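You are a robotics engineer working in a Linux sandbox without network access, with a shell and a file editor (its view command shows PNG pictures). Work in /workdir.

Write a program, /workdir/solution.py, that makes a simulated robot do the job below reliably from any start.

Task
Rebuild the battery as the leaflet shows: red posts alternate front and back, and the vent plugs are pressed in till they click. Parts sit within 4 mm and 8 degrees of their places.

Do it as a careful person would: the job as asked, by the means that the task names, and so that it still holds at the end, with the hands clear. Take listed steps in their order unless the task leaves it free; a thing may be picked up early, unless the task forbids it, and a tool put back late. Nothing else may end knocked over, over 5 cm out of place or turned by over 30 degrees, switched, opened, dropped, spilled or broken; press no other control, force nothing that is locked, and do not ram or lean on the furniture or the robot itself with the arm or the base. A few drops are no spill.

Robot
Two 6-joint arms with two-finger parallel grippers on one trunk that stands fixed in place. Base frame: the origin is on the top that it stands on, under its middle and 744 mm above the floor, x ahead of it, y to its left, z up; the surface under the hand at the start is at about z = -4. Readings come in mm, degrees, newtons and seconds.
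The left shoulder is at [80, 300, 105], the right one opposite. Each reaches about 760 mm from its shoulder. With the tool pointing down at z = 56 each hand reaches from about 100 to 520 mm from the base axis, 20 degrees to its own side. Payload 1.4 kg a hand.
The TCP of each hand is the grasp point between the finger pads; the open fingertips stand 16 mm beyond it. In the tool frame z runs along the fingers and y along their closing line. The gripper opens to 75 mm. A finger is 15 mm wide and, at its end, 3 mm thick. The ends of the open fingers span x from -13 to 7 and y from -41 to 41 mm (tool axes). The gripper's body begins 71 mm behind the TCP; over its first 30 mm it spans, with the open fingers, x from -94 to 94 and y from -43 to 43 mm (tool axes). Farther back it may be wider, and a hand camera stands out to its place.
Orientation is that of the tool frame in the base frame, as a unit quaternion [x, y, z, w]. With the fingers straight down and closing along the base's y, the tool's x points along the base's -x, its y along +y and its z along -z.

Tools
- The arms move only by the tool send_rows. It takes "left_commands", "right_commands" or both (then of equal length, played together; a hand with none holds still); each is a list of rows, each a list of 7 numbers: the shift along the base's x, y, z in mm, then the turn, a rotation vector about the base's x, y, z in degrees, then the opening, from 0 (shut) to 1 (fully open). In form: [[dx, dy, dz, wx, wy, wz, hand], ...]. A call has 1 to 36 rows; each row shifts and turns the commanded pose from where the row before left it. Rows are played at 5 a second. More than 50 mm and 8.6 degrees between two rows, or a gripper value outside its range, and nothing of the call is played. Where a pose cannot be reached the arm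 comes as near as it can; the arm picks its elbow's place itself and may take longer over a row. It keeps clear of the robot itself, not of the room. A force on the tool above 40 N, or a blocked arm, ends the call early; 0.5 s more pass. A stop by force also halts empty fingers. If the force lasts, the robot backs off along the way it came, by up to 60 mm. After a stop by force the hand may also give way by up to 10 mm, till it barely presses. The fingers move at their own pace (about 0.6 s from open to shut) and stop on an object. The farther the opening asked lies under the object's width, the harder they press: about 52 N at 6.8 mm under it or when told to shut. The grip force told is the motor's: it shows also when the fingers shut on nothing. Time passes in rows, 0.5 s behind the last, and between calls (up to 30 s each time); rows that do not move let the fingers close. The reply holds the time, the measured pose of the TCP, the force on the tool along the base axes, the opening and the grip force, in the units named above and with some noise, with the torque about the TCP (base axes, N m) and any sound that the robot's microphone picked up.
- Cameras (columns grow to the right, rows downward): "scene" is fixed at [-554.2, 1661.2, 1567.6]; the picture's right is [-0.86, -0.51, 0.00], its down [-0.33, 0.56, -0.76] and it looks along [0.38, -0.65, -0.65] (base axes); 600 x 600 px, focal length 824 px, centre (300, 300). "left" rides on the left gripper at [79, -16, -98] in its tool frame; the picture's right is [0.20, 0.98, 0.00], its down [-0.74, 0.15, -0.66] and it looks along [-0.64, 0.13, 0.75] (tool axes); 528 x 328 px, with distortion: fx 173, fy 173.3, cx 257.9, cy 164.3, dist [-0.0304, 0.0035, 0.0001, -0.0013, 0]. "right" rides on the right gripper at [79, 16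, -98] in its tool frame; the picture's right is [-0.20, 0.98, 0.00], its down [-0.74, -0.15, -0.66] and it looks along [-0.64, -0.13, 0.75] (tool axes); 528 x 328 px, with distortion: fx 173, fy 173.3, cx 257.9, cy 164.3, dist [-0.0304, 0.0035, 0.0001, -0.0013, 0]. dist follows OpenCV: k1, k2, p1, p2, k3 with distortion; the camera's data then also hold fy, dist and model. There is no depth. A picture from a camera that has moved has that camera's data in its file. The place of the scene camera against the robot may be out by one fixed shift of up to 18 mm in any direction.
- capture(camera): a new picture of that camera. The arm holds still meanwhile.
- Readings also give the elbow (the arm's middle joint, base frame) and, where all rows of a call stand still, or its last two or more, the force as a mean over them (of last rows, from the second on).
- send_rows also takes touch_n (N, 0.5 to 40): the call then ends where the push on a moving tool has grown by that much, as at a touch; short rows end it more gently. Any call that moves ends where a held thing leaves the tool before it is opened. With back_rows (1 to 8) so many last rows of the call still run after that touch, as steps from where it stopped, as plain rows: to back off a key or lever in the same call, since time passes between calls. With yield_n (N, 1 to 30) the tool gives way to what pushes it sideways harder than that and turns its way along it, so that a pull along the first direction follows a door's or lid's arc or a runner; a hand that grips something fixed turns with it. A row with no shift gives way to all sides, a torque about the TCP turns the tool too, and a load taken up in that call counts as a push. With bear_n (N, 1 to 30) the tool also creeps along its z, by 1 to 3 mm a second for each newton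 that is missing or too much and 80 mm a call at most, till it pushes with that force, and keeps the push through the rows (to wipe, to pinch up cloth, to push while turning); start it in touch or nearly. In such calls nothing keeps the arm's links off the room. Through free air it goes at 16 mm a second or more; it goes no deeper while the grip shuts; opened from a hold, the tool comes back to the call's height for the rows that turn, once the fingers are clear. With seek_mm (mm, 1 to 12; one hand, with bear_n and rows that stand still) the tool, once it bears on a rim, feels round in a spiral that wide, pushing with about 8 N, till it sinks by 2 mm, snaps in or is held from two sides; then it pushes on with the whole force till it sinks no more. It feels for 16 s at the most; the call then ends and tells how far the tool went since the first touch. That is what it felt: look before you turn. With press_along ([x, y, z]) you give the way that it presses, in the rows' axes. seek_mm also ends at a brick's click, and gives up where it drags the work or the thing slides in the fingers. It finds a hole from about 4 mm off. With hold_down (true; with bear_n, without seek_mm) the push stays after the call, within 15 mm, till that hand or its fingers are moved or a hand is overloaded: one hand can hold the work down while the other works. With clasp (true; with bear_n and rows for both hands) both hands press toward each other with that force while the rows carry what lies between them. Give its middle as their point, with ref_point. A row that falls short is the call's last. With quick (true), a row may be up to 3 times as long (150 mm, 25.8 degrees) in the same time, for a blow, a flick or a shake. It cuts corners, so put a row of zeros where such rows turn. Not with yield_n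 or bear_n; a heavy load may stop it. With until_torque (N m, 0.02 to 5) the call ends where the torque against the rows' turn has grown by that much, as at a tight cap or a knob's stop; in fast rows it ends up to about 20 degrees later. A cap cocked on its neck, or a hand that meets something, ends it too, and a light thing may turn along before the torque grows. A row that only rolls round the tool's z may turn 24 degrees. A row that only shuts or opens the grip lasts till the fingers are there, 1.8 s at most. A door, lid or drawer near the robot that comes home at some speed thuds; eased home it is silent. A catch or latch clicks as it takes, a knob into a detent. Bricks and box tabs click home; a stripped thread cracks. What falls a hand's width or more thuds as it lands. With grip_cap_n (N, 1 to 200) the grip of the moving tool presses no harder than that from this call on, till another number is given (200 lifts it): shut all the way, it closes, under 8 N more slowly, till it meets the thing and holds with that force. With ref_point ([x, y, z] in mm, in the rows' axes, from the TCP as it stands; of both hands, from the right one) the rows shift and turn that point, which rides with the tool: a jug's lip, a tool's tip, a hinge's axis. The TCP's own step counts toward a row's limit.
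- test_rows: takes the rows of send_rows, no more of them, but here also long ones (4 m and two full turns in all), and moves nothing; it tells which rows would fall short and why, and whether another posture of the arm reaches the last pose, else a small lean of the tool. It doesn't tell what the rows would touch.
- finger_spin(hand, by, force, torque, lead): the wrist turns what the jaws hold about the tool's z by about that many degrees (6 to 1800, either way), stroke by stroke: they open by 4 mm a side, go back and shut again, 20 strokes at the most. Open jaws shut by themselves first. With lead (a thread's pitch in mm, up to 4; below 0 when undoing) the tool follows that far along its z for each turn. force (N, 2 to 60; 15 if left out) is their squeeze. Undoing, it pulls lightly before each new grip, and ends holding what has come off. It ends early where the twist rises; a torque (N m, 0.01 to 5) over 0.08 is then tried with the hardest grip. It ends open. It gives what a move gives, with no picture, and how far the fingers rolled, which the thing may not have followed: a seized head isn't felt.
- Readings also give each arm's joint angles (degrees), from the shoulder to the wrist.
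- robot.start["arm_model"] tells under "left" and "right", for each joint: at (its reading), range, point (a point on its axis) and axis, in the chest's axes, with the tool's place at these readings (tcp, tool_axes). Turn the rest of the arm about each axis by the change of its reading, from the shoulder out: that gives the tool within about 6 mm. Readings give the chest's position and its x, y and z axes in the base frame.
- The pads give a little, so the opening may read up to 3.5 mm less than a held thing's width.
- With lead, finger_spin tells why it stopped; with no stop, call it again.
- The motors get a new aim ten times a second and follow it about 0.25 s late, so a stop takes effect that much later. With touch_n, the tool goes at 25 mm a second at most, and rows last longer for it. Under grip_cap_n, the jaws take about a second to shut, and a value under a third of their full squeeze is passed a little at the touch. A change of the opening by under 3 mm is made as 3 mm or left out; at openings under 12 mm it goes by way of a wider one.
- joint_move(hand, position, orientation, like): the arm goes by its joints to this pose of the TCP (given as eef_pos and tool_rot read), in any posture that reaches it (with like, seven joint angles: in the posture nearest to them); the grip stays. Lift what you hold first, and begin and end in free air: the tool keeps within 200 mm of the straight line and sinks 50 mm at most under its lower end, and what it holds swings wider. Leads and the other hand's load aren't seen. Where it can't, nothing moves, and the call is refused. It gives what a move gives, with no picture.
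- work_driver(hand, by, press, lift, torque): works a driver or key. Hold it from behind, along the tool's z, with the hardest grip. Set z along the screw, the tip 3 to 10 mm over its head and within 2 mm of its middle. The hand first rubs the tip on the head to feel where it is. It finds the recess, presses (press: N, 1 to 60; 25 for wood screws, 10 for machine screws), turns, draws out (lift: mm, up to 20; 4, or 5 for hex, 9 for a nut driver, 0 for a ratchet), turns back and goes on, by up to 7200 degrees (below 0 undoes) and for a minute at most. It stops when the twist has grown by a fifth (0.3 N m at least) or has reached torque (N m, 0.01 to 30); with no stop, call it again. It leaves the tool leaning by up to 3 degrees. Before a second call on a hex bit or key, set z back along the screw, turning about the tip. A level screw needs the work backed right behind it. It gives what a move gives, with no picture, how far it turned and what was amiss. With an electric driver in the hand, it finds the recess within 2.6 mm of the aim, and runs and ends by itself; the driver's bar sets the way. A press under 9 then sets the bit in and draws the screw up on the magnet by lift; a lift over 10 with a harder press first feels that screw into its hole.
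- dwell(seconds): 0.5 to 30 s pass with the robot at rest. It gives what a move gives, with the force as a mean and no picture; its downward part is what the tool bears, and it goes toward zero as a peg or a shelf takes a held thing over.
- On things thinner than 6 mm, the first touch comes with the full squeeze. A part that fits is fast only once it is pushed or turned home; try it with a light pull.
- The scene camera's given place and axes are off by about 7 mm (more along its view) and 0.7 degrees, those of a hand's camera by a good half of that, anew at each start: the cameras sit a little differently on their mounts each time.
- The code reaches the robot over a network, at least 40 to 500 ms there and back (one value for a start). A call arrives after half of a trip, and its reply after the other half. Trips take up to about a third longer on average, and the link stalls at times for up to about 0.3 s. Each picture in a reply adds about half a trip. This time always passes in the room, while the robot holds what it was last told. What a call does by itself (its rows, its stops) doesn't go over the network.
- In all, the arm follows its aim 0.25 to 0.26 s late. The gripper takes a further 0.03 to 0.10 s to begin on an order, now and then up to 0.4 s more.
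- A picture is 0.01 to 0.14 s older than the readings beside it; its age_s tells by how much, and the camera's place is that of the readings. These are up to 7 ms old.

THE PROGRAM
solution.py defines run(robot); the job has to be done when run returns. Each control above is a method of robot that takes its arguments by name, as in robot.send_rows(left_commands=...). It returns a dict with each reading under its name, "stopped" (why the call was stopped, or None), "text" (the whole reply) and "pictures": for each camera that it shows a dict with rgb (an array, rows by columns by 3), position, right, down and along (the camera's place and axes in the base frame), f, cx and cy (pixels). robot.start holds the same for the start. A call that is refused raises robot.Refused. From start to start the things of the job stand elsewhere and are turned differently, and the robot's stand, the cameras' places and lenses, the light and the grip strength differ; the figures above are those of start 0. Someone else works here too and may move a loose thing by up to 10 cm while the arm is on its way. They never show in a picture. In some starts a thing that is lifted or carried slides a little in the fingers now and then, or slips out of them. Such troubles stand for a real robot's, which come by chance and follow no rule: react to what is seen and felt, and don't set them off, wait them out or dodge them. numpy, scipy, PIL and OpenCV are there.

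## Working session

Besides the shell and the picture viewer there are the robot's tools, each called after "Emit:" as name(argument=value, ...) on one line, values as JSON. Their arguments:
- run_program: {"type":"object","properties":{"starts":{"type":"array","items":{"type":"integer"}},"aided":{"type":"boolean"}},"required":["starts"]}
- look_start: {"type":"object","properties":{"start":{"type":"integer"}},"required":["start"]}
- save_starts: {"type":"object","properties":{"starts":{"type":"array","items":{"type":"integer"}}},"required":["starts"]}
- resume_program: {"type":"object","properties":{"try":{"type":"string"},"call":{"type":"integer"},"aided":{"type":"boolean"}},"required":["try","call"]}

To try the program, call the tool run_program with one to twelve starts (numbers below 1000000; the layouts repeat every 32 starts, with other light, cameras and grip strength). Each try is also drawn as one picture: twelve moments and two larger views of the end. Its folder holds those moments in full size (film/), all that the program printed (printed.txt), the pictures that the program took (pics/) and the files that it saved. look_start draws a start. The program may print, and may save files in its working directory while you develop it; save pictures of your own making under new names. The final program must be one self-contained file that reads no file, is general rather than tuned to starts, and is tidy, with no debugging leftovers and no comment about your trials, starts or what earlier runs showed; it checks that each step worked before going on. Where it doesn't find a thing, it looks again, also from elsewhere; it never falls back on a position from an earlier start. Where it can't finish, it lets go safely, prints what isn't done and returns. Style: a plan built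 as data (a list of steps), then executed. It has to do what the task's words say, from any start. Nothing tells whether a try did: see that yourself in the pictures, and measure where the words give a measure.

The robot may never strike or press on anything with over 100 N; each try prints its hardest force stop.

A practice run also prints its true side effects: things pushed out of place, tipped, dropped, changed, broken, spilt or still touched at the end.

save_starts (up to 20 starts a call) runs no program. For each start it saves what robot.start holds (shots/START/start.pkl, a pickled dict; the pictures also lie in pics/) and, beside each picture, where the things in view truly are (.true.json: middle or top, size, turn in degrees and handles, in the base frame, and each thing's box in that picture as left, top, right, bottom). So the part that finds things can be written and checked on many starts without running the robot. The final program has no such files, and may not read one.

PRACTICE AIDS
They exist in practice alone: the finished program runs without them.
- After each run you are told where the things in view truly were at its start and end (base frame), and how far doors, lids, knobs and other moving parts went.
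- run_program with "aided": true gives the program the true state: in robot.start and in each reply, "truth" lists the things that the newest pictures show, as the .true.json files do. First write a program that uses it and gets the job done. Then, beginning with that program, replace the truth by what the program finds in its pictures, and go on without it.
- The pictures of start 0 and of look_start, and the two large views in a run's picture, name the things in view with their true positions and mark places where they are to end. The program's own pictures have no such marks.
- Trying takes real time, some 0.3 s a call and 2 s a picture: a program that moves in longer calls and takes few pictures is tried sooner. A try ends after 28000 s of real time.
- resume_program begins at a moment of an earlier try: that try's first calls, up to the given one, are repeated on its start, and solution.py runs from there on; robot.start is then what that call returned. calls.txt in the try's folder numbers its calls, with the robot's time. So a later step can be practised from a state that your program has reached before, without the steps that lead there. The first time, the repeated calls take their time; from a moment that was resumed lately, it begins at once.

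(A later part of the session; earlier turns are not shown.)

```bash
cd /workdir/dev; cat src/j_bench.py src/i_steps.py src/g_world.py; cat src/f_scene.py
```

```text
# --------------------------------------------------------------------------------------------------
# Keeping track of the bench
# --------------------------------------------------------------------------------------------------

SURVEY = np.array([[yaw, -25, 95, 86, 25, -110] for yaw in np.linspace(68, -90, 8)]
                  + [[yaw, 15, 55, 84, 25, -110] for yaw in np.linspace(-68, 48, 6)]
                  + [[25, 5, 75, 86, 0, -65], [-5, 12, 70, 80, -12, -25], [-32, 0, 80, 86, 12, 15], [15, 5, 76, 86, 8, 55]]
                  + [[yaw, 15, 55, 84, -25, 110] for yaw in np.linspace(68, -48, 6)]
                  + [[yaw, -25, 95, 86, -25, 110] for yaw in np.linspace(-68, 90, 8)], float)
PARKED = np.array([0.0, 0.0, 80.0, 80.0, 0.0, 0.0])
SURE = 0.5      # the score from which a part counts as seen
CERTAIN = 0.58  # and from which no better match is looked for
DROOP = 108.0   # how far below the fingers a pack can hang by its posts


def swung_out(arm, joints, degrees):
    return joints + np.eye(6)[0] * degrees * SIDE[arm.hand]


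def settled(thing):
    """The thing's pose with a slight tilt taken for noise; a round part's x axis is made level."""
    rot = thing.pose[:3, :3]
    upward = rot[:, np.argmax(np.abs(rot[2]))]
    upward = upward * np.sign(upward[2])
    if angle_between(upward, UP) < 2.0 + 130.0 / thing.shape.radius:
        rot = from_rotvec(unit(np.cross(upward, UP)) * angle_between(upward, UP)) @ rot
    if thing.shape in (PLUG, COVER):
        level = unit(np.cross(UP, rot[:, 2]) + [1e-6, 0.0, 0.0])
        rot = np.column_stack([level, np.cross(rot[:, 2], level), rot[:, 2]])
    return pose(rot, thing.place)


class Bench:
    """The robot at its bench: moves the arms clear of everything and knows where the parts are."""

    def __init__(self, robot):
        self.robot, self.arms = robot, [Arm(robot, hand) for hand in SIDE]
        self.arms[1].partner, self.arms[0].partner = self.arms
        self.things, self.fixed, self.lost, self.stations, self.world = [], [], [], {}, None
        self.expected, self.unfinished, self.unclear, self.replanning = None, None, None, False

    @property
    def case(self):
        return self.fixed[0]

    def loose(self, shape):
        return [thing for thing in self.things if thing.shape is shape and thing not in self.fixed]

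    def others(self, *things):
        return [other for other in self.things if other not in things]

    def forget(self, thing):
        if thing in self.things:
            self.things.remove(thing)
            self.lost.append(thing)

    def look(self, arm):
        view = View(arm.hand, self.robot.capture(camera=arm.hand)["pictures"][arm.hand], arm.calibration, arm.load)
        arm.light = view.light = arm.light if view.light is None else view.light
        self.mask(view, arm, [each.joints for each in self.arms])
        return view

    def mask(self, view, arm, postures):
        balls = np.vstack([each.calibration.links(joints) for each, joints in zip(self.arms, postures)])
        mask_robot(view, view.pose @ inv(arm.calibration.mount), arm.width, balls)

    def travel(self, arm, joints, move=None):
        """Takes the arm to these joint readings, with the part of the move in its hand."""
        if joint_margin(joints) < -6.0:
            raise Mishap("it is out of reach")
        hull = gripper_hull(max(arm.opening, arm.width))
        if move:
            skin = apply(arm.held, lattice(move.thing.shape.low, move.thing.shape.high, 25.0))
            hull = np.vstack([hull, np.insert(skin, 3, 3.0, axis=1)])
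        if move and move.grip.by_posts:
            hull = np.vstack([hull, np.insert((DROOP - 10.0) * unit(lattice((-2, -2, -2), (2, 2, 2), 1.0)), 3, 10.0, axis=1)])
        arm.regain_command()
        arm.play(route(self.world, arm, joints, hull, [move.thing] if move else []))

    def park(self, but=None):
        for arm in self.arms:
            if arm is not but and norm(arm.aim - swung_out(arm, PARKED, 75.0)) > 1.0:
                self.travel(arm, swung_out(arm, PARKED, 75.0))

    def sweep(self, stations):
        """New pictures from these stations, each an arm and the number of a survey pose."""
        views = []
        for arm in self.arms:
            arm.regain_command()
        for number in sorted({number for _, number in stations}):
            paths = {arm: joint_line(arm.aim, swung_out(arm, SURVEY[number], 16.0), 42.0) for arm in self.arms}
            play_together({arm: np.vstack([path, path[-1]]) for arm, path in paths.items()})
            for arm in self.arms:
                if (arm, number) in stations:
                    self.stations[arm, number] = self.look(arm)
                    views.append(self.stations[arm, number])
        return views

    def survey(self):
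        """Looks over the whole bench; the first time, that also calibrates the arms."""
        if self.world:
            self.park()
        else:
            play_together({arm: joint_line(arm.aim, swung_out(arm, PARKED, 16.0)) for arm in self.arms})
        views = self.sweep([(arm, number) for arm in self.arms for number in range(len(SURVEY))])
        if not self.world:
            calibrate(views, {arm.hand: arm.calibration for arm in self.arms})
            for (arm, number), view in self.stations.items():
                self.mask(view, arm, [swung_out(each, SURVEY[number], 16.0) for each in self.arms])
        self.take_stock(views, AREA)
        self.world = World(self.things, obstacle_heights(Votes(views, AREA, 150.0, self.things)))

    def look_around(self, place):
        """Looks anew at the surroundings of a place."""
        self.park()
        telling = nearest_views(self.stations.values(), place * [1, 1, 0] + 40.0 * UP, 14)
        views = self.sweep([station for station, view in self.stations.items() if view in telling])
        self.take_stock(views, np.clip(place[:2] + [[-180.0], [180.0]], *AREA))

    def take_stock(self, views, area):
        """Checks the parts in the area against the views, and searches it for missing and doubtful ones.
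        A missing part may also have dropped into the seat that it was meant for."""
        hunches = [self.sighted(self.expected, views)] if self.expected else []
        hunches = [hunch for hunch in hunches if hunch.score > CERTAIN]
        for thing in self.others(*self.fixed):
            if (thing.place[:2] > area[0] + 30.0).all() and (thing.place[:2] < area[1] - 30.0).all():
                seen = self.sighted(thing, views)
                trace('  recheck', NAME[thing.shape], thing.place, seen.score)  #DEV
                if seen.score < CERTAIN or thing.failures:
                    self.forget(thing)
                    hunches.append(seen)
                else:
                    thing.pose, thing.score = settled(seen), seen.score
        for shapes in ((CASE, LID, PACK), (PLUG, COVER, LINK)):
            trusted = [thing.shape for thing in self.things if len(thing.failures) < 3 or thing in self.fixed]
            missing = {shape: KINDS[shape].count - trusted.count(shape) for shape in shapes}
            if max(missing.values()) > 0:
                votes = Votes(views, area, 132.0, self.things)
                for shape in (shape for shape in shapes if missing[shape] > 0):
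                    self.add_parts(find_parts(votes, views, shape, missing[shape], self.things, hunches))
        self.fixed = self.fixed or self.loose(CASE)

    def sighted(self, thing, views):
        others = self.others(thing)
        top = thing.place + 0.8 * thing.shape.high[2] * UP * (thing is self.expected)
        return refined(thing, nearest_views(views, top, 8, others), others, 0.6)

    def add_parts(self, found):
        """Takes these parts on; each keeps the failures of one that was lost at its place."""
        for thing in found:
            trace('  found', NAME[thing.shape], thing.place, angle_between(thing.pose[:3, 2], UP), thing.score, miss(thing))  #DEV
            if thing.score > SURE or thing.shape is CASE:
                before = [lost.failures for lost in self.lost if lost.shape is thing.shape and overlap(lost, thing)]
                self.things.append(Thing(thing.shape, settled(thing), thing.score, list(before[-1]) if before else []))


# --------------------------------------------------------------------------------------------------
# The plan
# --------------------------------------------------------------------------------------------------


@dataclass(eq=False)
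class Step:
    """One part to fit: its seat in the case's axes, how deep it enters there, and whether it must click."""
    name: str
    shape: Shape
    seat: np.ndarray
    entry: float
    clicks: bool = False


def build_plan():
    """The leaflet's steps. Cell 1 is at the plus end and has its red post in front."""
    plan = [Step(f"plate pack of cell {k + 1}", PACK, pose(turn(2, 180.0 * (k + 1)), (x, 0.0, -PACK_DEPTH)), 85.0)
            for k, x in enumerate(CELLS)]
    plan.append(Step("lid", LID, shift(z=8.0), 26.0))
    plan += [Step(f"link of cells {k + 1} and {k + 2}", LINK, shift(x + PITCH / 2, POST_OFFSET * (-1) ** k, 15.5), 15.5)
             for k, x in enumerate(CELLS[:-1])]
    plan += [Step(f"vent plug of cell {k + 1}", PLUG, shift(x, 0.0, 22.0), 9.2, True) for k, x in enumerate(CELLS)]
    plan.append(Step("plus terminal cover", COVER, shift(CELLS[0], -POST_OFFSET, 20.5), 15.5))
    return plan


class World:
    """What is on the bench: the known things and the distance to everything else."""

    FAR, SQUEEZE = 72.0, 7.0

    def __init__(self, things, heights):
        self.things, self.heights = things, heights
        cell, back = Votes.CELL, round(self.FAR / Votes.CELL)
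        self.field, squares = np.zeros((125,) + heights.shape, np.int8), []
        for level, layer in enumerate(self.field):
            solid = heights >= cell * max(level, 1)
            outside, inside = (cell * cv2.distanceTransform(np.uint8(each), cv2.DIST_L2, 5) - 1.5 for each in (~solid, solid))
            squares = [np.clip(outside, 0.0, self.FAR) ** 2] + squares[:back]
            nearest = np.min([each + (cell * down) ** 2 for down, each in enumerate(squares)], 0)
            layer[:] = np.where(solid, -np.minimum(np.minimum(inside, heights - cell * level), self.FAR), np.sqrt(nearest))

    def distance(self, points):
        cubes = np.round((points - np.append(AREA[0], 0.0)) / Votes.CELL).astype(int)
        return self.field.ravel()[np.clip(cubes, 0, np.array(self.field.shape[::-1]) - 1) @ self.field.strides[::-1]]

    def room(self, points, wanted, without=()):
        """For each set of points (n x m x 3): the least by which they have more room than wanted (up to 10 mm)."""
        room = np.minimum(np.minimum(self.distance(points) - wanted, 4.0 * (points[..., 2] - wanted)), 10.0).min(1)
        low, high = (points - wanted[:, None]).min(1), (points + wanted[:, None]).max(1)
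        for thing in self.things:
            shape = thing.shape
            near = np.flatnonzero((norm(np.clip(thing.place, low, high) - thing.place) < shape.radius + room) & (room > -self.SQUEEZE))
            if len(near) and thing not in without:
                local = apply(inv(thing.pose), points[near])
                boxed = norm(local - np.clip(local, shape.low, shape.high))
                which, point = np.nonzero(boxed - wanted < room[near, None])
                if len(which):
                    distance = np.maximum(shape.distance(local[which, point]), np.where(boxed > 0, boxed, -9.0)[which, point])
                    np.minimum.at(room, near[which], distance - wanted[point])
        return room


def lattice(low, high, spacing):
    """Points on the surface of a box."""
    steps = [np.linspace(a, b, int(np.ceil(abs(b - a) / spacing)) + 1) for a, b in zip(low, high)]
    points = np.stack(np.meshgrid(*steps), -1).reshape(-1, 3)
    return points[(np.isclose(points, low) | np.isclose(points, high)).any(1)]


def gripper_hull(opening):
    """Points on the gripper in tool axes, each with the room that it needs (n x 4)."""
    pieces = []
    for z in (14.0, 10.0, 5.0, 0.0, -7.0, -15.0, -24.0, -34.0, -44.0, -54.0):
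        back, front, thickness = (np.interp(-z, -FINGER[:, 0], FINGER[:, k]) for k in (1, 2, 3))
        ring = lattice((back, opening / 2, z), (front, opening / 2 + thickness, z), 8.0 - 0.25 * z)
        pieces += [(ring * [1, side, 1], 1.8 - 0.07 * z) for side in (-1, 1)]
    pieces += [(lattice((-87, -34, -76), (0, 34, -76), 18.0), 16.0), (lattice((-82, -10, -98), (-82, 10, -98), 20.0), 20.0),
               (lattice((-44, 0, -150), (-44, 0, -110), 20.0), 36.0), (lattice((0, 0, -120), (60, 0, -120), 20.0), 22.0),
               (lattice((86, -17, -110), (86, 17, -110), 20.0), 27.0)]
    return np.vstack([np.column_stack([points, np.full(len(points), room)]) for points, room in pieces])


# --------------------------------------------------------------------------------------------------
# Finding the parts and the obstacles
# --------------------------------------------------------------------------------------------------


class Votes:
    """For each small cube of space over an area: the share of the views that show each colour there."""

    CELL, REACH = 3.0, 450.0

    def __init__(self, views, area, top, known=()):
        self.corner = np.append(area[0], self.CELL / 2)
        self.size = np.append(np.ceil((area[1] - area[0]) / self.CELL), top / self.CELL).astype(int)
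        packed = np.zeros(self.size[::-1], np.uint64)
        for view in views[-85:]:
            self._add(view, view.clear & ~silhouette(view, known), packed)
        self.percent = packed[..., None].view(np.uint8)
        self.seen = self.percent[..., ANY] // 3
        for layer in self.percent:
            layer[:] = 100.0 * layer / np.maximum(layer[..., ANY:], 9)
            layer[..., ANY] -= np.minimum(layer[..., GREEN] + layer[..., WOOD], layer[..., ANY])
        self.places = np.mgrid[:self.size[0], :self.size[1]].T * self.CELL + area[0]
        bare = ndimage.binary_opening(self.percent[1, ..., GREEN] + self.percent[1, ..., WOOD] > 55, iterations=2)
        in_reach = np.min([norm(self.places - arm_base(hand)[:2]) for hand in SIDE], 0) < 780.0
        self.worth_a_look = (ndimage.distance_transform_edt(~bare) * self.CELL < 90.0) & in_reach
        self.floor = np.zeros(bare.shape)
        for case in (thing for thing in known if thing.shape is CASE):
            local = (self.places - case.place[:2]) @ case.pose[:2, :2]
            self.floor[(np.abs(local) < CASE.high[:2]).all(-1)] = CASE_HEIGHT + 5.0

    def _add(self, view, clear, packed):
        """Adds up to three votes a colour; the eight counts of a cube are the bytes of one number."""
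        height, width = view.clear.shape
        lens = np.array([[view.focal[0], 0, width / 2 + 12], [0, view.focal[1], height / 2], [0, 0, 1]])
        camera = lens @ inv(view.pose)[:3]
        u, v = np.meshgrid(np.arange(width + 24.0), np.arange(height))
        rays = np.stack([u, v, 1 + 0 * u], -1) @ inv(camera[:, :3]).T
        pixels = view.project(view.pose[:3, 3] + rays).astype(np.float32)
        classes = colour_classes(cv2.remap(view.rgb, pixels, None, cv2.INTER_LINEAR), view.light)
        classes[..., GREY] *= 1.0 - np.maximum(classes[..., WHITE], 0.6 * classes[..., BLACK])
        classes[..., ANY] = 1.0
        usable = cv2.remap(clear, pixels, None, cv2.INTER_NEAREST) * (rays[..., 2] < -0.1)
        ballots = np.ascontiguousarray((3 * classes + 0.5).astype(np.uint8) * usable[..., None]).view(np.float64)
        low, high = (np.clip(self.index(view.pose[:3, 3] + way), 0, self.size) for way in (-self.REACH, self.REACH))
        for level in range(min(self.size[2], self.index(view.pose[:3, 3])[2] - 5) if (high > low).all() else 0):
            origin = np.append(self.corner + self.CELL * np.array([low[0], low[1], level]), 1.0)
            packed[level, low[1]:high[1], low[0]:high[0]] += cv2.warpPerspective(
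                ballots, np.column_stack([self.CELL * camera[:, :2], camera @ origin]), (high - low)[:2].tolist(),
                flags=cv2.INTER_NEAREST | cv2.WARP_INVERSE_MAP).view(np.uint64)

    def index(self, points):
        return np.round((points - self.corner) / self.CELL).astype(int)

    def cubes(self, points):
        return np.clip(self.index(points), 0, self.size - 1) @ self.percent.strides[2::-1]

    def blobs(self, colour, width, top, least):
        """Places, clearest first, where a patch of the colour about so wide stands out below the top."""
        cells = 2 * round(width / self.CELL / 2) - 1
        share = self.percent[:round((top + self.floor.max()) / self.CELL), :, :, colour].astype(np.int16)
        contrast = np.array([cv2.blur(layer, (cells, cells)) - cv2.blur(layer, (3 * cells + 4,) * 2) for layer in 10 * share])
        contrast = ndimage.uniform_filter1d(contrast, 3, axis=0)
        peaks = (contrast == ndimage.maximum_filter(contrast, (9, cells + 2, cells + 2))) & (contrast > 1000 * least)
        heights = self.CELL * np.arange(len(peaks))[:, None, None]
        peaks &= self.worth_a_look & (heights >= self.floor) & (heights < self.floor + top)
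        found = []
        for place in (np.argwhere(peaks)[:, ::-1] * self.CELL + self.corner)[np.argsort(-contrast[peaks])]:
            if all(norm(place - other) > 0.8 * width for other in found):
                found.append(place)
        return found

    def likeness(self, shape, poses, probes):
        """How well, at each pose, the colours end where the shape's skin is."""
        colours = np.where(probes[:, 6] == BLACK, ANY, probes[:, 6]).astype(int)
        points, normals = apply(poses, probes[:, :3]), probes[:, 3:6] @ poses[:, :3, :3].transpose(0, 2, 1)
        weights = ramp(normals[..., 2], -0.7, -0.3) / np.bincount(colours)[colours] ** 0.8
        inside, outside = self.cubes(points - 1.5 * normals), self.cubes(points + 5.0 * normals)
        percent = self.percent.ravel()
        contrast = 0.01 * percent[inside + colours] - 0.003 * percent[outside + colours] - 0.004 * percent[outside + ANY]
        column, row, _ = np.clip(self.index(poses[:, :3, 3]), 0, self.size - 1).T
        lowest = points[..., 2].min(1) - self.floor[row, column]
        return np.sum(contrast * weights, 1) / weights.sum(1) - 0.03 * np.maximum(np.abs(lowest - 9.0) - 10.0, 0.0)


@dataclass(frozen=True)
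class Kind:
    """A kind of part: a mark by which it is spotted, and the ways in which it can rest."""
    name: str
    count: int
    colour: int
    mark: tuple
    mark_width: float
    mark_top: float
    rests: tuple
    lean: float


STANDING, ON_FACE, ON_SIDE = (np.eye(3),), tuple(turn(1, [90.0, -90.0, 50.0, -50.0])), tuple(turn(0, [90.0, -90.0]))
ANY_WAY_UP = tuple(turn(0, [0.0, 180.0, 90.0, 50.0, 135.0]))
KINDS = {
    CASE: Kind("case", 1, BLACK, (0.0, 0.0, 0.0), 70.0, 100.0, STANDING, 0.0),
    LID: Kind("lid", 1, GREY, (0.0, 0.0, -3.0), 70.0, 45.0, STANDING, 5.0),
    PACK: Kind("plate pack", 6, RED, (0.0, POST_OFFSET, 19.0), 12.0, 105.0, STANDING + ON_FACE + ON_SIDE, 12.0),
    PLUG: Kind("vent plug", 6, YELLOW, (0.0, 0.0, 3.0), 14.0, 60.0, ANY_WAY_UP, 6.0),
    COVER: Kind("plus cover", 1, RED, (0.0, 0.0, 0.0), 14.0, 60.0, ANY_WAY_UP, 6.0),
    LINK: Kind("link", 5, GREY, (0.0, 0.0, 0.0), 12.0, 30.0, STANDING + ON_SIDE[:1], 4.0),
}


def likely_poses(votes, shape, mark_place):
    """For each way of resting, the pose with its mark near this place that suits the votes best."""
    kind, chance = KINDS[shape], np.random.default_rng(0)
    rarity = np.bincount(shape.skin[:, 6].astype(int))[shape.skin[:, 6].astype(int)] ** -0.6
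    probes = shape.skin[chance.choice(len(rarity), min(len(rarity), 130), False, rarity / rarity.sum())]
    spread = np.array([0.3 * kind.mark_width] * 2 + [4.0, kind.lean, kind.lean, 12.0])
    if shape is CASE:
        spread[2], mark_place = 0.0, np.append(mark_place[:2], CASE_HEIGHT)
    found = []
    for rest in kind.rests:
        marks = pose(turn(2, np.arange(0.0, 360.0, 10.0)) @ rest, mark_place)
        for scale in (1.0, 1.0, 0.7, 0.45, 0.25, 0.12):
            marks = np.vstack([marks, nudged(marks[np.arange(100) % len(marks)], scale * spread * chance.normal(size=(100, 6)))])
            poses = marks @ shift(*-np.array(kind.mark))
            scores = votes.likeness(shape, poses, probes)
            marks = marks[np.argsort(-scores)[:round(10 * scale)]]
            if scores.max() < 0.15 and shape is not CASE:
                break
        found.append(Thing(shape, poses[np.argmax(scores)], scores.max()))
    return found


def nearest_views(views, place, count, things=()):
    """The nearest views that show the place, from as different directions as may be."""
    views = [view for view in views if in_sight(view, place[None], things)[0]]
    sights = np.array([view.pose[:3, 3] - place for view in views]).reshape(-1, 3)
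    cost, chosen = norm(sights), []
    for _ in range(min(count, len(views))):
        best = np.argmin(cost)
        chosen.append(views[best])
        cost = cost + 150.0 * ramp(-angle_between(unit(sights), unit(sights[best])), -25.0, 0.0)
        cost[best] = np.inf
    return chosen


def refined(thing, views, others, doubt=1.0):
    """The thing fitted to the views, coarsely and then finely, and scored by its edges and colours."""
    lean = KINDS[thing.shape].lean
    spread = np.array([3.0, 3.0, 3.0 + 0.04 * thing.shape.radius, 0.6 * lean, 0.6 * lean, 6.0])
    if thing.shape is CASE:
        spread[2:5] = 0.01
    for share in (doubt, 0.5):
        thing = fit(thing, views, share * spread, others)
    sunk = -apply(thing.pose, thing.shape.skin[:, :3])[:, 2].min()
    thing.score *= min(1.0, 0.3 + colour_match(thing, views, others)) * (1.0 - 0.3 * ramp(sunk, 1.5, 6.0))
    return thing


def upended(thing):
    """The same plug or cover, the other way up."""
    middle = shift(z=4.2 * (thing.shape is PLUG))
    return Thing(thing.shape, thing.pose @ middle @ pose(turn(0, 180.0)) @ inv(middle), thing.score)


def hollowness(cover, views, others):
    """How surely the cover's lower end looks open (above 0) or closed: whether its middle is darker than its rim."""
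    spokes, evidence = turn(2, np.arange(0.0, 360.0, 30.0))[..., 0], 0.0
    points = apply(cover.pose, np.vstack([2.5 * spokes, 7.0 * spokes]) - 10.6 * UP)
    for view in views:
        sight = view.pose[:3, 3] - points[0]
        if unit(sight) @ -cover.pose[:3, 2] > 0.3 and in_sight(view, points, others).all():
            middle, rim = np.median(np.log(sample(view.rgb, view.project(points))[:, 0] + 6.0).reshape(2, -1), 1)
            evidence += (rim - middle - 0.1) * (sight @ cover.pose[:3, 2] / norm(sight) ** 2) ** 2
    return evidence


def right_way_up(thing, views, others):
    """A plug or cover as fitted, or upended if that suits the views better."""
    if thing.shape is COVER:
        return max(thing, upended(thing), key=lambda cover: hollowness(cover, views, others))
    if thing.shape is PLUG:
        other = refined(upended(thing), views, others, 0.5)
        return other if other.score > refined(thing, views, others, 0.5).score + 0.04 else thing
    return thing


def overlap(a, b):
    """Whether one thing's middle lies in the other."""
    return any(one.shape.distance(apply(inv(one.pose), [other.place]))[0] < 4.0 for one, other in ((a, b), (b, a)))


def find_parts(votes, views, shape, count, known, hunches):
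    """Up to count parts of this shape apart from the known things: the surest of the hunches and of what the views show."""
    kind = KINDS[shape]
    guesses = [likely_poses(votes, shape, place) for place in votes.blobs(kind.colour, kind.mark_width, kind.mark_top, 0.2)[:120]]
    guesses = sorted((guess for each in guesses for guess in each if guess.score > max(g.score for g in each) - 0.15),
                     key=lambda guess: -guess.score)
    tried, found, spots = [], [], 0
    for guess in guesses:
        alike = [other for other in tried if norm(other.place - guess.place) < 0.6 * shape.radius]
        if len(alike) >= 5 or (not alike and spots >= count + 4) or any(overlap(guess, other) for other in known):
            continue
        spots += not alike
        tried.append(guess)
        found.append(refined(guess, nearest_views(views, guess.place, 8, known), known))
        found[-1].lk = guess.score  #DEV
    found = [thing for thing in found if not any(overlap(thing, other) for other in known)]
    kept = []
    for thing in sorted(found + [hunch for hunch in hunches if hunch.shape is shape], key=lambda thing: -thing.score):
        if len(kept) < count and thing.score > 0.3 and not any(overlap(thing, other) for other in known + kept if other.shape is shape):
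            kept.append(right_way_up(thing, nearest_views(views, thing.place, 12, known), known))
    return kept


def wall_behind(votes):
    """The direction in which the wall lies, and how far off: the bench's far edge."""
    bench = ndimage.binary_opening(votes.percent[0, ..., GREEN] > 55, iterations=3)
    edge = votes.places[bench & ~np.roll(bench, -1, 1)]
    ways = turn(2, np.arange(-25.0, 25.1, 0.25))[:, :2, 0]
    counts = np.array([np.histogram(edge @ way, np.arange(640.0, 820.0, 2.0))[0] for way in ways], float)
    best, step = np.unravel_index(np.argmax(ndimage.gaussian_filter1d(counts, 1.0)), counts.shape)
    return ways[best], 642.0 + 2.0 * step


def leaflet_heights(votes):
    """The height of the wall and of the leaflets that lean back before it, at each of the votes' places."""
    backward, far = wall_behind(votes)
    axes = np.array([backward, [-backward[1], backward[0]]])
    first = np.array([far - 264.0, -1200.0])
    grid = np.moveaxis(np.mgrid[:100, :800], 0, -1) * votes.CELL + first
    bare = np.uint8(votes.percent[0, ..., GREEN] + votes.percent[0, ..., WOOD] > 25)
    cubes = (grid @ axes - votes.corner[:2]) / votes.CELL
    solid = 1 - sample(cv2.medianBlur(bare, 3), cubes, cv2.INTER_NEAREST)
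    solid[:22] &= sample(votes.seen[0], cubes[:22], cv2.INTER_NEAREST) >= 2
    solid[32:] = ndimage.binary_closing(solid[45:80].mean(0) > 0.7, np.ones(9))
    solid = cv2.morphologyEx(cv2.morphologyEx(solid, cv2.MORPH_OPEN, np.ones((3, 9))), cv2.MORPH_CLOSE, np.ones((25, 1)))
    solid = cv2.morphologyEx(solid, cv2.MORPH_OPEN, np.ones((41, 41)))
    heights = np.float32(np.minimum(2.2 * votes.CELL * np.cumsum(solid, 0), 290.0))
    local = (votes.places @ axes.T - first) / votes.CELL
    return np.where(votes.places @ backward > far + 5.0, 999.0, sample(heights, local[..., ::-1], cv2.INTER_NEAREST))


def obstacle_heights(votes):
    """The height of everything but the known parts, at each of the votes' places."""
    heights, rising = np.zeros(votes.places.shape[:2], np.float32), True
    for level, (percent, seen) in enumerate(zip(votes.percent, votes.seen)):
        bare = 0.01 * percent[..., GREEN] + 0.01 * percent[..., WOOD] * (level > 1)
        rising = rising & (bare * seen < np.maximum(1.4, 0.22 * seen)) & (seen >= 2)
        heights += votes.CELL * rising
    heights, leaflets = ndimage.grey_opening(heights, (2, 2)), leaflet_heights(votes)
    heights[ndimage.binary_dilation(leaflets > 0)] = 0.0
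    heights[(votes.places[..., 0] < 60.0) & (norm(votes.places) > 60.0)] = 0.0
    # Seen from above, a small flat thing looks like a mound: it is only as high as it is near its rim.
    labels = ndimage.label(heights > 12.0)[0]
    rim = ndimage.distance_transform_cdt(labels > 0) == 3
    for thing in (labels == label for label in np.unique(labels[rim])):
        if thing.sum() < 1500 and votes.percent[2, ..., RED][thing].mean() < 25:
            heights[thing] = np.minimum(heights[thing], np.percentile(heights[rim & thing], 25))
    wood = ndimage.binary_opening((votes.percent[2, ..., WOOD] > 60) & (leaflets == 0))
    pieces = ndimage.label(wood)[0]
    heights[wood & (np.bincount(pieces.ravel())[pieces] < 150)] = 13.0
    for hand in SIDE:
        plate = np.abs(votes.places - arm_base(hand)[:2]) < [48.0, 114.0]
        heights[plate.all(-1) & (votes.percent[0, ..., GREEN] < 30)] = 20.0
        heights[norm(votes.places - arm_base(hand)[:2]) < 36.0] = 75.0
    heights[norm(votes.places - [-12.0, 0.0]) < 30.0] = 130.0
    heights[norm(votes.places - [-55.0, 0.0]) < 30.0] = 999.0
    return np.maximum(heights, leaflets)
```

```bash
cd /workdir/dev; cat src/d_arm.py; cat harness.py x6.py; cat brief.sh; cat q7.py
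```

```text
# --------------------------------------------------------------------------------------------------
# The arms
# --------------------------------------------------------------------------------------------------

# Cross sections of a finger from its tip to its root: z, x of its back, x of its front, thickness.
FINGER = np.array([[14.0, -6.0, 6.5, 2.5], [-15.0, -35.0, 7.5, 7.0], [-39.0, -60.0, 7.5, 17.0],
                   [-54.0, -95.0, 7.5, 23.5], [-72.0, -95.0, 8.0, 23.5]])
# Balls that the robot keeps off its upper arm's axis: centre, radius, and the finger that each goes with.
GRIPPER_BALLS = np.array([[-75, 0, -70, 93, 0], [85, -22, -112, 67, 0], [-42, 0, -151, 80, 0], [-20, 0, -80, 88, 0],
                          [-19, 0, -57, 94, 1], [-19, 0, -57, 94, -1]], float)
# The same for the robot's body; all but the last two are on both sides of the gripper.
BODY_BALLS = np.array([[-2, 9, 6, 9, 1], [-81, 50, -62, 17, 0], [-13, 41, -46, 25, 0], [-59, 0, -83, 39, 0],
                       [84, -17, -112, 17, 0], [32, 0, -121, 18, 0]], float)
LINK_RADIUS = 48.0
DEAD_BAND = np.array([0.35, 0.65, 0.55, 0.5, 0.45, 0.35])   # degrees by which friction holds a joint back
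STIFFNESS = np.array([1.4, 1.8, 1.4, 0.17, 0.17, 0.17])     # N m for each degree that a joint lags


def gripper_shape(opening):
    """The gripper's body and fingers in tool axes, as far as they hide things."""
    shape = Shape(0.0)
    shape.wedge(np.array([(x, y, z) for x in (-95.0, 9.0) for y in (-50.0, 50.0) for z in (-67.0, -130.0)]))
    for side in (-1.0, 1.0):
        sections = [[(x, side * (opening / 2 + y), z) for x in (back, front) for y in (0.0, thickness)]
                    for z, back, front, thickness in FINGER]
        for near, far in zip(sections, sections[1:]):
            shape.wedge(np.array(near + far))
    return shape


def link_balls(hand, joints):
    """Centres of balls of LINK_RADIUS that cover the arm from its shoulder to its wrist."""
    points, axes, _ = arm_chain(hand, joints)
    shoulder, elbow, knuckle, wrist = (points[..., k, None, :] for k in (1, 2, 3, 4))
    crook = elbow + 55.0 * unit(np.cross(knuckle - elbow, axes[..., 1, None, :]))
    shares = np.linspace(0.0, 1.0, 8)[:, None]
    return np.concatenate([shoulder + shares * (elbow - shoulder), crook + shares * (knuckle - crook),
                           (knuckle + wrist) / 2, wrist, wrist + 48.0 * axes[..., 4, None, :]], -2)


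def fold_margin(hand, joints, opening):
    """Degrees by which the elbow may yet bend before the robot keeps the gripper off the upper arm."""
    margin, bent = np.full(joints.shape[:-1], 20.0), joints[..., 2] > 112.0
    points, _, tools = arm_chain(hand, joints[bent])
    balls = apply(tools, GRIPPER_BALLS[:, :3] * [1, SIDE[hand], 1]) - points[:, 1, None]
    apart = (np.broadcast_to(opening, bent.shape)[bent] / 2 - 12.0)[:, None] * GRIPPER_BALLS[:, 4]
    balls, along = balls + apart[..., None] * tools[:, None, :3, 1], unit(points[:, 2] - points[:, 1])[:, None]
    gaps = norm(balls - along * np.maximum(np.sum(balls * along, -1, keepdims=True), 0.0)) - GRIPPER_BALLS[:, 3]
    margin[bent] = gaps.min(1) / 4.5
    return margin


def body_margin(hand, joints, opening):
    """Millimetres that the hand may yet go before the robot keeps it off the arms' feet and the pole between them."""
    balls = np.vstack([BODY_BALLS, BODY_BALLS[:-2] * [1, -1, 1, 1, -1]])
    centres = (balls[:, :3] + np.outer(balls[:, 4], [0.0, opening / 2, 0.0])) * [1, SIDE[hand], 1]
    x, y, z = np.concatenate([apply(forward(hand, joints), centres), link_balls(hand, joints)[:, 10:]], 1).T
    aside = np.abs(np.abs(y) - 300.0)
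    foot = box_distance(np.abs(x - 66.0) - 25.0, aside - 104.0, z + 0.21 * aside - 80.0)
    socket, pole = box_distance(np.hypot(x, y) - 49.0, z - 50.0), np.hypot(0.93 * x + 0.35 * z - 32.0, y) - 20.0
    return (np.min([foot, socket, pole], 0).T - np.append(balls[:, 3], [37.0] * 9)).min(1)


class Mishap(Exception):
    """Something did not go as planned."""


class Arm:
    """One arm with its camera. Paths are lists of the joint readings wanted, one for each row."""

    def __init__(self, robot, hand):
        self.robot, self.hand = robot, hand
        self.calibration = Calibration(hand, robot.start)
        self.opening, self.load, self.held, self.bias = FULL_OPENING, 0.0, np.eye(4), np.zeros(6)
        self.light, self.clicked, self.partner = np.log([110.0, 110.0, 110.0]), False, None
        self.note(robot.start)
        self.aim, self.command, self.adrift = self.joints, forward(hand, self.joints), False

    def note(self, reply):
        hand = self.hand
        told = pose(Rotation.from_quat(reply[hand + "_tool_rot"]).as_matrix(), reply[hand + "_eef_pos"])
        self.joints, self.width = inverse(hand, told), reply[hand + "_grip_width"]
        self.holding = self.opening == 0.0 and self.width > 4.0 and reply[hand + "_grip_force"] > 8.0
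        self.clicked |= any(sound in reply.get("text", "") for sound in ("snap", "click"))
        if interruption(reply):
            self.aim, self.command, self.adrift = self.joints, told, True

    def tool_at(self, joints):
        return self.calibration.true_tool(joints, self.load)

    @property
    def tool(self):
        return self.tool_at(self.joints)

    @property
    def target(self):
        return self.tool_at(self.aim)

    @property
    def miss(self):
        return difference(self.target, self.tool)

    def joints_for(self, tool):
        return self.calibration.reading_for(tool, self.load)

    def eased(self, tools, opening, spare):
        """These poses (n x 4 x 4), tilted outward where the arm is stretched or the wrist at its stop,
        and shifted outward where the arm is folded too far, till so many degrees are to spare."""
        outward = unit((tools[:, :3, 3] - arm_base(self.hand)) * [1, 1, 0])
        for _ in range(20):
            joints = self.joints_for(tools)
            strained = np.minimum(joints[:, 2:3] - JOINT_LOW[2], JOINT_HIGH[3] - joints[:, 3:4]) < spare
            folded = fold_margin(self.hand, joints, opening)[:, None] < spare
            if not (strained | folded).any():
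                break
            tools = nudged(tools, np.hstack([3.0 * outward * folded, 1.5 * np.cross(outward, UP) * strained]))
        return tools

    def near(self, tools):
        """Joint readings for a pose or several, eased as far as need be."""
        eased = self.eased(np.reshape(tools, (-1, 4, 4)), max(self.opening, self.width), 0.3)
        return self.joints_for(eased.reshape(tools.shape))

    def leaning(self, joints, newtons):
        """How far beyond these readings the soft joints must be sent to push the held part up so hard."""
        points, axes, tool = arm_chain(self.hand, joints)
        return 0.001 * newtons * np.cross(axes, apply(tool, self.held[None, :3, 3]) - points)[..., 2] / STIFFNESS

    def commands_for(self, path):
        return forward(self.hand, np.clip(path + self.bias + self.leaning(path, 9.81 * self.load), *JOINT_STOPS))

    def rows_along(self, path):
        commands = self.commands_for(path)
        steps = difference(commands, np.concatenate([[self.command], commands[:-1]]))
        pieces = np.maximum(norm(steps[:, :3]) / 49.0, norm(steps[:, 3:]) / 8.4).astype(int) + 1
        self.aim, self.command = path[-1], commands[-1]
        return np.repeat(steps / pieces[:, None], pieces, 0)

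    def play(self, path, **options):
        play_together({self: np.asarray(path)}, **options)

    def line(self, tool, stride):
        """The path straight to a pose, in steps of at most stride mm."""
        step = difference(tool, self.target)
        count = int(max(norm(step[:3]), 4.0 * norm(step[3:])) / stride) + 1
        return unbroken(self.aim, self.near(nudged(self.target, np.outer(np.arange(1, count + 1) / count, step))))

    def creep(self, tool, stride):
        """Goes straight to a pose while a tremor keeps the joints' friction from bending the way."""
        path = self.line(tool, stride)
        sizes = np.append(np.ones(len(path)), [1.5, 1.3, 1.0, 0.7, 0.0])
        self.play(np.vstack([path, [path[-1]] * 5]) + tremor(sizes))

    def settle(self, tool, tolerance):
        """Comes to rest at a pose in free air: a fading tremor, and what is still missed goes into the bias."""
        path = self.line(tool, 25.0)
        for gain in (0.7, 0.5, 0.4):
            self.play(np.vstack([path, path[-1] + tremor([2.0, 1.7, 1.4, 1.1, 0.85, 0.6, 0.0])]))
            path, miss = path[-1:], self.miss
            trace('   settle', miss, self.aim - self.joints)  #DEV
            if max(norm(miss[:3] * [1, 1, 0.6]), 0.8 * norm(miss[3:])) < tolerance:
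                break
            self.learn(gain)

    def learn(self, gain):
        """Adds a share of what is missed to the bias, which may shift the tool by 12 mm at the most."""
        bias = self.bias + gain * (self.aim - self.joints)
        effect = difference(*forward(self.hand, [self.aim + bias, self.aim]))
        self.bias = bias * 12.0 / max(norm(effect * [1, 1, 1, 3, 3, 3]), 12.0)

    def grip(self, opening):
        self.opening = opening
        self.play([self.aim] * 2)

    def press(self, newtons):
        """Pushes the held part straight down, by degrees up to this force, and eases off at a click."""
        rest = self.aim
        for force in np.linspace(0.0, newtons, round(newtons / 6.0) + 1)[1:]:
            self.play(rest + self.leaning(rest, -force) + tremor([1.0, 1.0, 0.0]))
            trace('   press', force, difference(self.tool, self.tool_at(rest)), self.robot.last[self.hand + '_wrist_force'], self.clicked)  #DEV
            if self.clicked:
                break
        self.play(np.linspace(self.aim, rest, 4)[1:])

    def regain_command(self):
        """After a stop the robot's own aim is unknown; a move to a full pose sets it anew."""
        if self.adrift:
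            here = self.commands_for(self.joints)
            with suppress(self.robot.Refused):
                reply = self.robot.joint_move(hand=self.hand, position=here[:3, 3].tolist(),
                                              orientation=Rotation.from_matrix(here[:3, :3]).as_quat().tolist())
                self.adrift, self.aim, self.command = False, self.joints, here
                self.take_reply(reply)

    def take_reply(self, reply):
        for arm in (self, self.partner):
            arm.note(reply)
        if interruption(reply):
            raise Mishap(interruption(reply))


def interruption(reply):
    """Why a call was cut short, if it was."""
    if "out of reach" in reply.get("text", ""):
        return "the arm fell short"
    return (reply.get("stopped") or "").split(";")[0]


def unbroken(start, path):
    """The path up to where it jumps."""
    path = np.vstack([start, path])
    path = path[np.logical_and.accumulate(np.abs(np.diff(path, axis=0, prepend=path[:1])).max(1) < 30.0)]
    return path[1:] if len(path) > 1 else path


def tremor(sizes):
    """Joint offsets that alternate from row to row, in units of the play that friction leaves."""
    return np.outer((-1.0) ** np.arange(len(sizes), 0, -1) * sizes, DEAD_BAND * [1, 1, -1, 1, 1, 1])


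def play_together(paths, **options):
    """Takes the arms along their paths."""
    leader, steps = next(iter(paths)), {arm: arm.rows_along(path) for arm, path in paths.items()}
    rows = {arm: np.zeros((max(map(len, steps.values())), 7)) for arm in paths}
    for arm, table in rows.items():
        table[:len(steps[arm]), :6], table[:, 6] = steps[arm], min(arm.opening / FULL_OPENING, 1.0)
    for first in range(0, len(table), 36):
        commands = {arm.hand + "_commands": table[first:first + 36].tolist() for arm, table in rows.items()}
        leader.take_reply(leader.robot.send_rows(**commands, **options))


def joint_line(start, end, stride=40.0):
    """Joint readings from start (left out) to end, in steps of at most stride mm at the tool."""
    shares = np.linspace(0.0, 1.0, 41)
    tools = forward("left", start + shares[:, None] * (end - start))
    steps = difference(tools[1:], tools[:-1])
    way = np.cumsum(np.append(0.0, np.maximum(norm(steps[:, :3]), 5.8 * norm(steps[:, 3:])) + 1e-6))
    marks = np.linspace(0.0, way[-1], int(way[-1] / stride) + 2)[1:]
    return start + np.interp(marks, way, shares)[:, None] * (end - start)


def mask_robot(view, tool, opening, balls):
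    """Marks the pixels of the view that its own gripper, or an arm's balls, may cover."""
    height, width = view.clear.shape
    rays = view.rays(np.mgrid[1.5:width:4, 1.5:height:4].T.reshape(-1, 2))
    centres = balls - view.pose[:3, 3]
    covered = (rays @ centres.T > np.sqrt(np.maximum(norm(centres) ** 2 - LINK_RADIUS ** 2, 1.0))).any(1)
    covered = cv2.resize(covered.reshape(-1, len(range(2, width, 4))).astype(np.uint8), (width, height))
    for corners in gripper_shape(opening).hulls:
        cv2.fillConvexPoly(covered, cv2.convexHull(np.round(view.project(apply(tool, corners))).astype(np.int32)), 1)
    view.clear = 1 - cv2.dilate(covered, np.ones((5, 5)))


import pickle, time, os, sys, re, traceback, resource
np.set_printoptions(precision=1, suppress=True, linewidth=220, floatmode='fixed')
NAME={PACK:'pack',LID:'lid',LINK:'link',PLUG:'plug',COVER:'cover',CASE:'case'}; BYNAME={v:k for k,v in NAME.items()}
LOG=[None]; GT=[None]; PAIRS=[]
def trace(*a):
    L=LOG[0]
    with open('trace.txt','a') as f: print('%d/%d t%.0f'%(L.n,L.pics,L.clock),*[('%.2f'%x if isinstance(x,float) else x) for x in a],file=f)
def miss(t):
    """truth minus belief"""
    G=np.eye(4) if GT[0] is None else GT[0]
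    c=[(norm(d),d,x) for x in LOG[0].truth if NAME[t.shape] in x['name'] and 'blue' not in x['name'] for d in [apply(inv(G),[x['centre']])[0]-t.place]]
    if not c: return ''
    _,d,x=min(c,key=lambda e:e[0]); return 'T%s t%d/%d'%(d,x['tilt'],angle_between(t.pose[:3,2],UP)) if _<60 else ''
class Logged:
    def __init__(s, robot):
        s.r=robot; s.start=robot.start; s.Refused=robot.Refused; s.f=open('log.pkl','wb'); s.n=0; s.pics=0; s.put('start',{},robot.start); s.clock=0; LOG[0]=s; s.truth=[]
    def put(s,name,kw,r):
        r=dict(r); r['pictures']={c:{k:v for k,v in p.items() if k!='rgb'} for c,p in r.get('pictures',{}).items()}
        pickle.dump((name,kw,r),s.f); s.f.flush()
    def __getattr__(s,name):
        def call(**kw):
            if s.n>LIMIT: raise KeyboardInterrupt
            r=getattr(s.r,name)(**kw); s.n+=1; s.pics+=name=='capture'; s.put(name,kw,r); s.clock=r.get('clock',s.clock); s.truth=r.get('truth') or s.truth
            if name!='capture': s.last=r
            for line in r.get('text','').splitlines():
                if any(w in line.lower() for w in ('sound','heard','click','thud','short','microph')): trace('TEXT',line[:160])
            return r
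        return call
def snap(tag,view,things):
    L=LOG[0]
    with open('snaps.pkl','ab') as f: pickle.dump((tag,L.pics,view.pose,view.focal,view.centre,view.distortion,np.packbits(view.clear),[(NAME[t.shape],t.pose,t.score) for t in things]),f)
def dump(bench):
    with open('state.pkl','ab') as f: pickle.dump((LOG[0].n,LOG[0].pics,{a.hand:a.calibration.errors for a in bench.arms},[(NAME[t.shape],t.pose,t.score,t.failures,t in bench.fixed) for t in bench.things]),f)
    np.save('H1.npy',bench.world.heights.astype(np.float16))
def cached(bench):
    s=int(re.search(r'start(\d+)',os.getcwd()).group(1)); d=os.path.dirname(sorted(__import__('glob').glob('/workdir/runs/*_start%d/things.pkl'%s))[-1])
    Ps,err,GT[0]=pickle.load(open(d+'/cal.pkl','rb'))
    for a in bench.arms: a.calibration.errors=err[a.hand]
    th=[Thing(BYNAME[n],p,sc) for n,p,sc in pickle.load(open(d+'/things.pkl','rb')) if sc>.5 or n=='case']
    for t in th: t.pose=settled(t)
    bench.things+=th; bench.fixed=th[:1]; bench.world=World(bench.things,np.load(d+'/H.npy'))
    for k,P in enumerate(Ps):
        a=bench.arms[k%2]; v=View(a.hand,bench.robot.start['pictures'][a.hand],a.calibration,0.); v.pose=P; bench.mask(v,a,[b.joints for b in bench.arms]); bench.stations[a,k//2]=v
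    play_together({a:joint_line(a.aim,swung_out(a,PARKED,16.)) for a in bench.arms}); return s
LIMIT=1500
def keep(bench,s):
    import json
    tr=json.load(open(f'/workdir/shots/{s%32}/pics/000_scene.true.json'))['things']+SEEN; G=np.eye(4)
    for lim in (60,25,8):
        A=[];B=[]
        for t in bench.things[1:]:
            c=[np.array(x['centre']) for x in tr if NAME[t.shape] in x['name'] and 'blue' not in x['name']]; p=apply(G,[t.place])[0]
            if c and min(norm(x-p) for x in c)<lim: A.append(t.place); B.append(min(c,key=lambda x:norm(x-p)))
        A=np.array(A);B=np.array(B); a,b=(A-A.mean(0))*[1,1,0],(B-B.mean(0))*[1,1,0]; R=turn(2,np.degrees(np.arctan2(np.cross(a,b)[:,2].sum(),(a*b).sum()))); G=pose(R,B.mean(0)-R@A.mean(0))
    GT[0]=G; trace('SURVEY',len(bench.things),'matched',len(A),'rms',np.sqrt(((apply(G,A)-B)**2).mean(0)),'cpu %.0f'%time.process_time(),'low',[(NAME[t.shape],round(t.score,2)) for t in bench.things if t.score<.58])
    pickle.dump(([v.pose for v in bench.stations.values()],{a.hand:a.calibration.errors for a in bench.arms},G),open('cal.pkl','wb'))
    pickle.dump([(NAME[t.shape],t.pose,t.score) for t in bench.things],open('things.pkl','wb')); np.save('H.npy',bench.world.heights)
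SEEN=[]
def run(robot):
    s=int(re.search(r'start(\d+)',os.getcwd()).group(1)); robot=Logged(robot); bench=Bench(robot); plan=build_plan()
    put=robot.put; robot.put=lambda n,kw,r:(put(n,kw,r),SEEN.extend((r.get('truth') or []) if GT[0] is None else []))
    try:
        bench.survey(); keep(bench,s)
        while plan and carry_out(bench, plan[0]): trace('DONE',plan.pop(0).name); dump(bench)
        withdraw(bench)
    except BaseException: trace(traceback.format_exc())
    dump(bench); print('left',len(plan),'cpu %.0f'%time.process_time(),'MB',resource.getrusage(0).ru_maxrss//1024)
#!/bin/bash
# brief.sh RUN : the unusual lines of each try
for d in /workdir/runs/$1_start*; do echo "#### $(basename $d)"; python3 - $d <<'PY'
import sys,re
on=False
for l in open(sys.argv[1]+'/trace.txt'):
    w=l.split()
    if len(w)<3 or not re.match(r'\d+/\d+',w[0]): print(l.rstrip()[:150]); continue
    k=w[2]; on|=k in('SURVEY','==')
    if k in('SURVEY','MISHAP','Traceback') or (k=='found' and on) or (k=='==' and (not 'SEAT' in l or float(re.search(r'([\d.]+) SEAT',l).group(1))>14)) or (k in('look','held','after') and float(w[3])<.55) or (k=='TEXT' and 'snap' not in l): print(re.sub(r'\s+',' ',l).replace('plate pack of cell','pack')[:170])
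PY
done
from dl import *
class FR:
    def __init__(s,d): s.start=readlog(d)[0][2]
for s in map(int,sys.argv[1:]):
  Ps,err,G=pickle.load(open(DS[s]+'/cal.pkl','rb')); r=FR(DS[s]); arms=[Arm(r,h) for h in SIDE]
  for a in arms: a.calibration.errors=err[a.hand]
  th=[t for t in things_of(s) if t.score>.45]; t0=time.time(); W=World(th,np.load(DS[s]+'/H.npy')); case=th[0]; loose=th[1:]; o='== %d'%s
  for t in loose: t.pose=settled(t)
  for st in build_plan():
    seat=case.pose@st.seat; t0=time.time(); o+=' '
    for k in range(5):
        c=sorted([t for t in loose if t.shape is st.shape],key=lambda t:norm(t.place-case.place))
        if not c: o+='none'; break
        m=next_move(W,arms,c,seat,st.entry)
        if m is None: t=c[0]; o+='FAIL%s(%d)%s'%(NAME[t.shape],angle_between(t.pose[:3,2],UP),t.place.round()); t.pose=seat; loose.remove(t); break
        t=m.thing
        if m.cost>12 or not m.entry or k: o+='%s(%d)%s%d:%d>%d/%.0f'%(NAME[t.shape][:2],angle_between(t.pose[:3,2],UP),m.arm.hand[0],m.grip.width,angle_between((t.pose@m.grip.tool)[:3,2],-UP),angle_between((m.goal@m.grip.final)[:3,2],-UP),m.cost)
        else: o+='.'
        t.pose=m.goal
        if m.entry: loose.remove(t); break
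        if t.shape in (PLUG,COVER,LINK):
            a=angle_between(t.pose[:3,2],UP); t.pose=pose(from_rotvec(unit(np.cross(UP,t.pose[:3,2]))*(round(a/90)*90-a))@t.pose[:3,:3],t.place); t.pose[2,3]-=apply(t.pose,t.shape.edges[:,:3])[:,2].min()
        t.pose=settled(t); o+='+(%d)'%angle_between(t.pose[:3,2],UP)
    if time.time()-t0>4: o+='[%.0fs]'%(time.time()-t0)
  print(o,flush=True)
```

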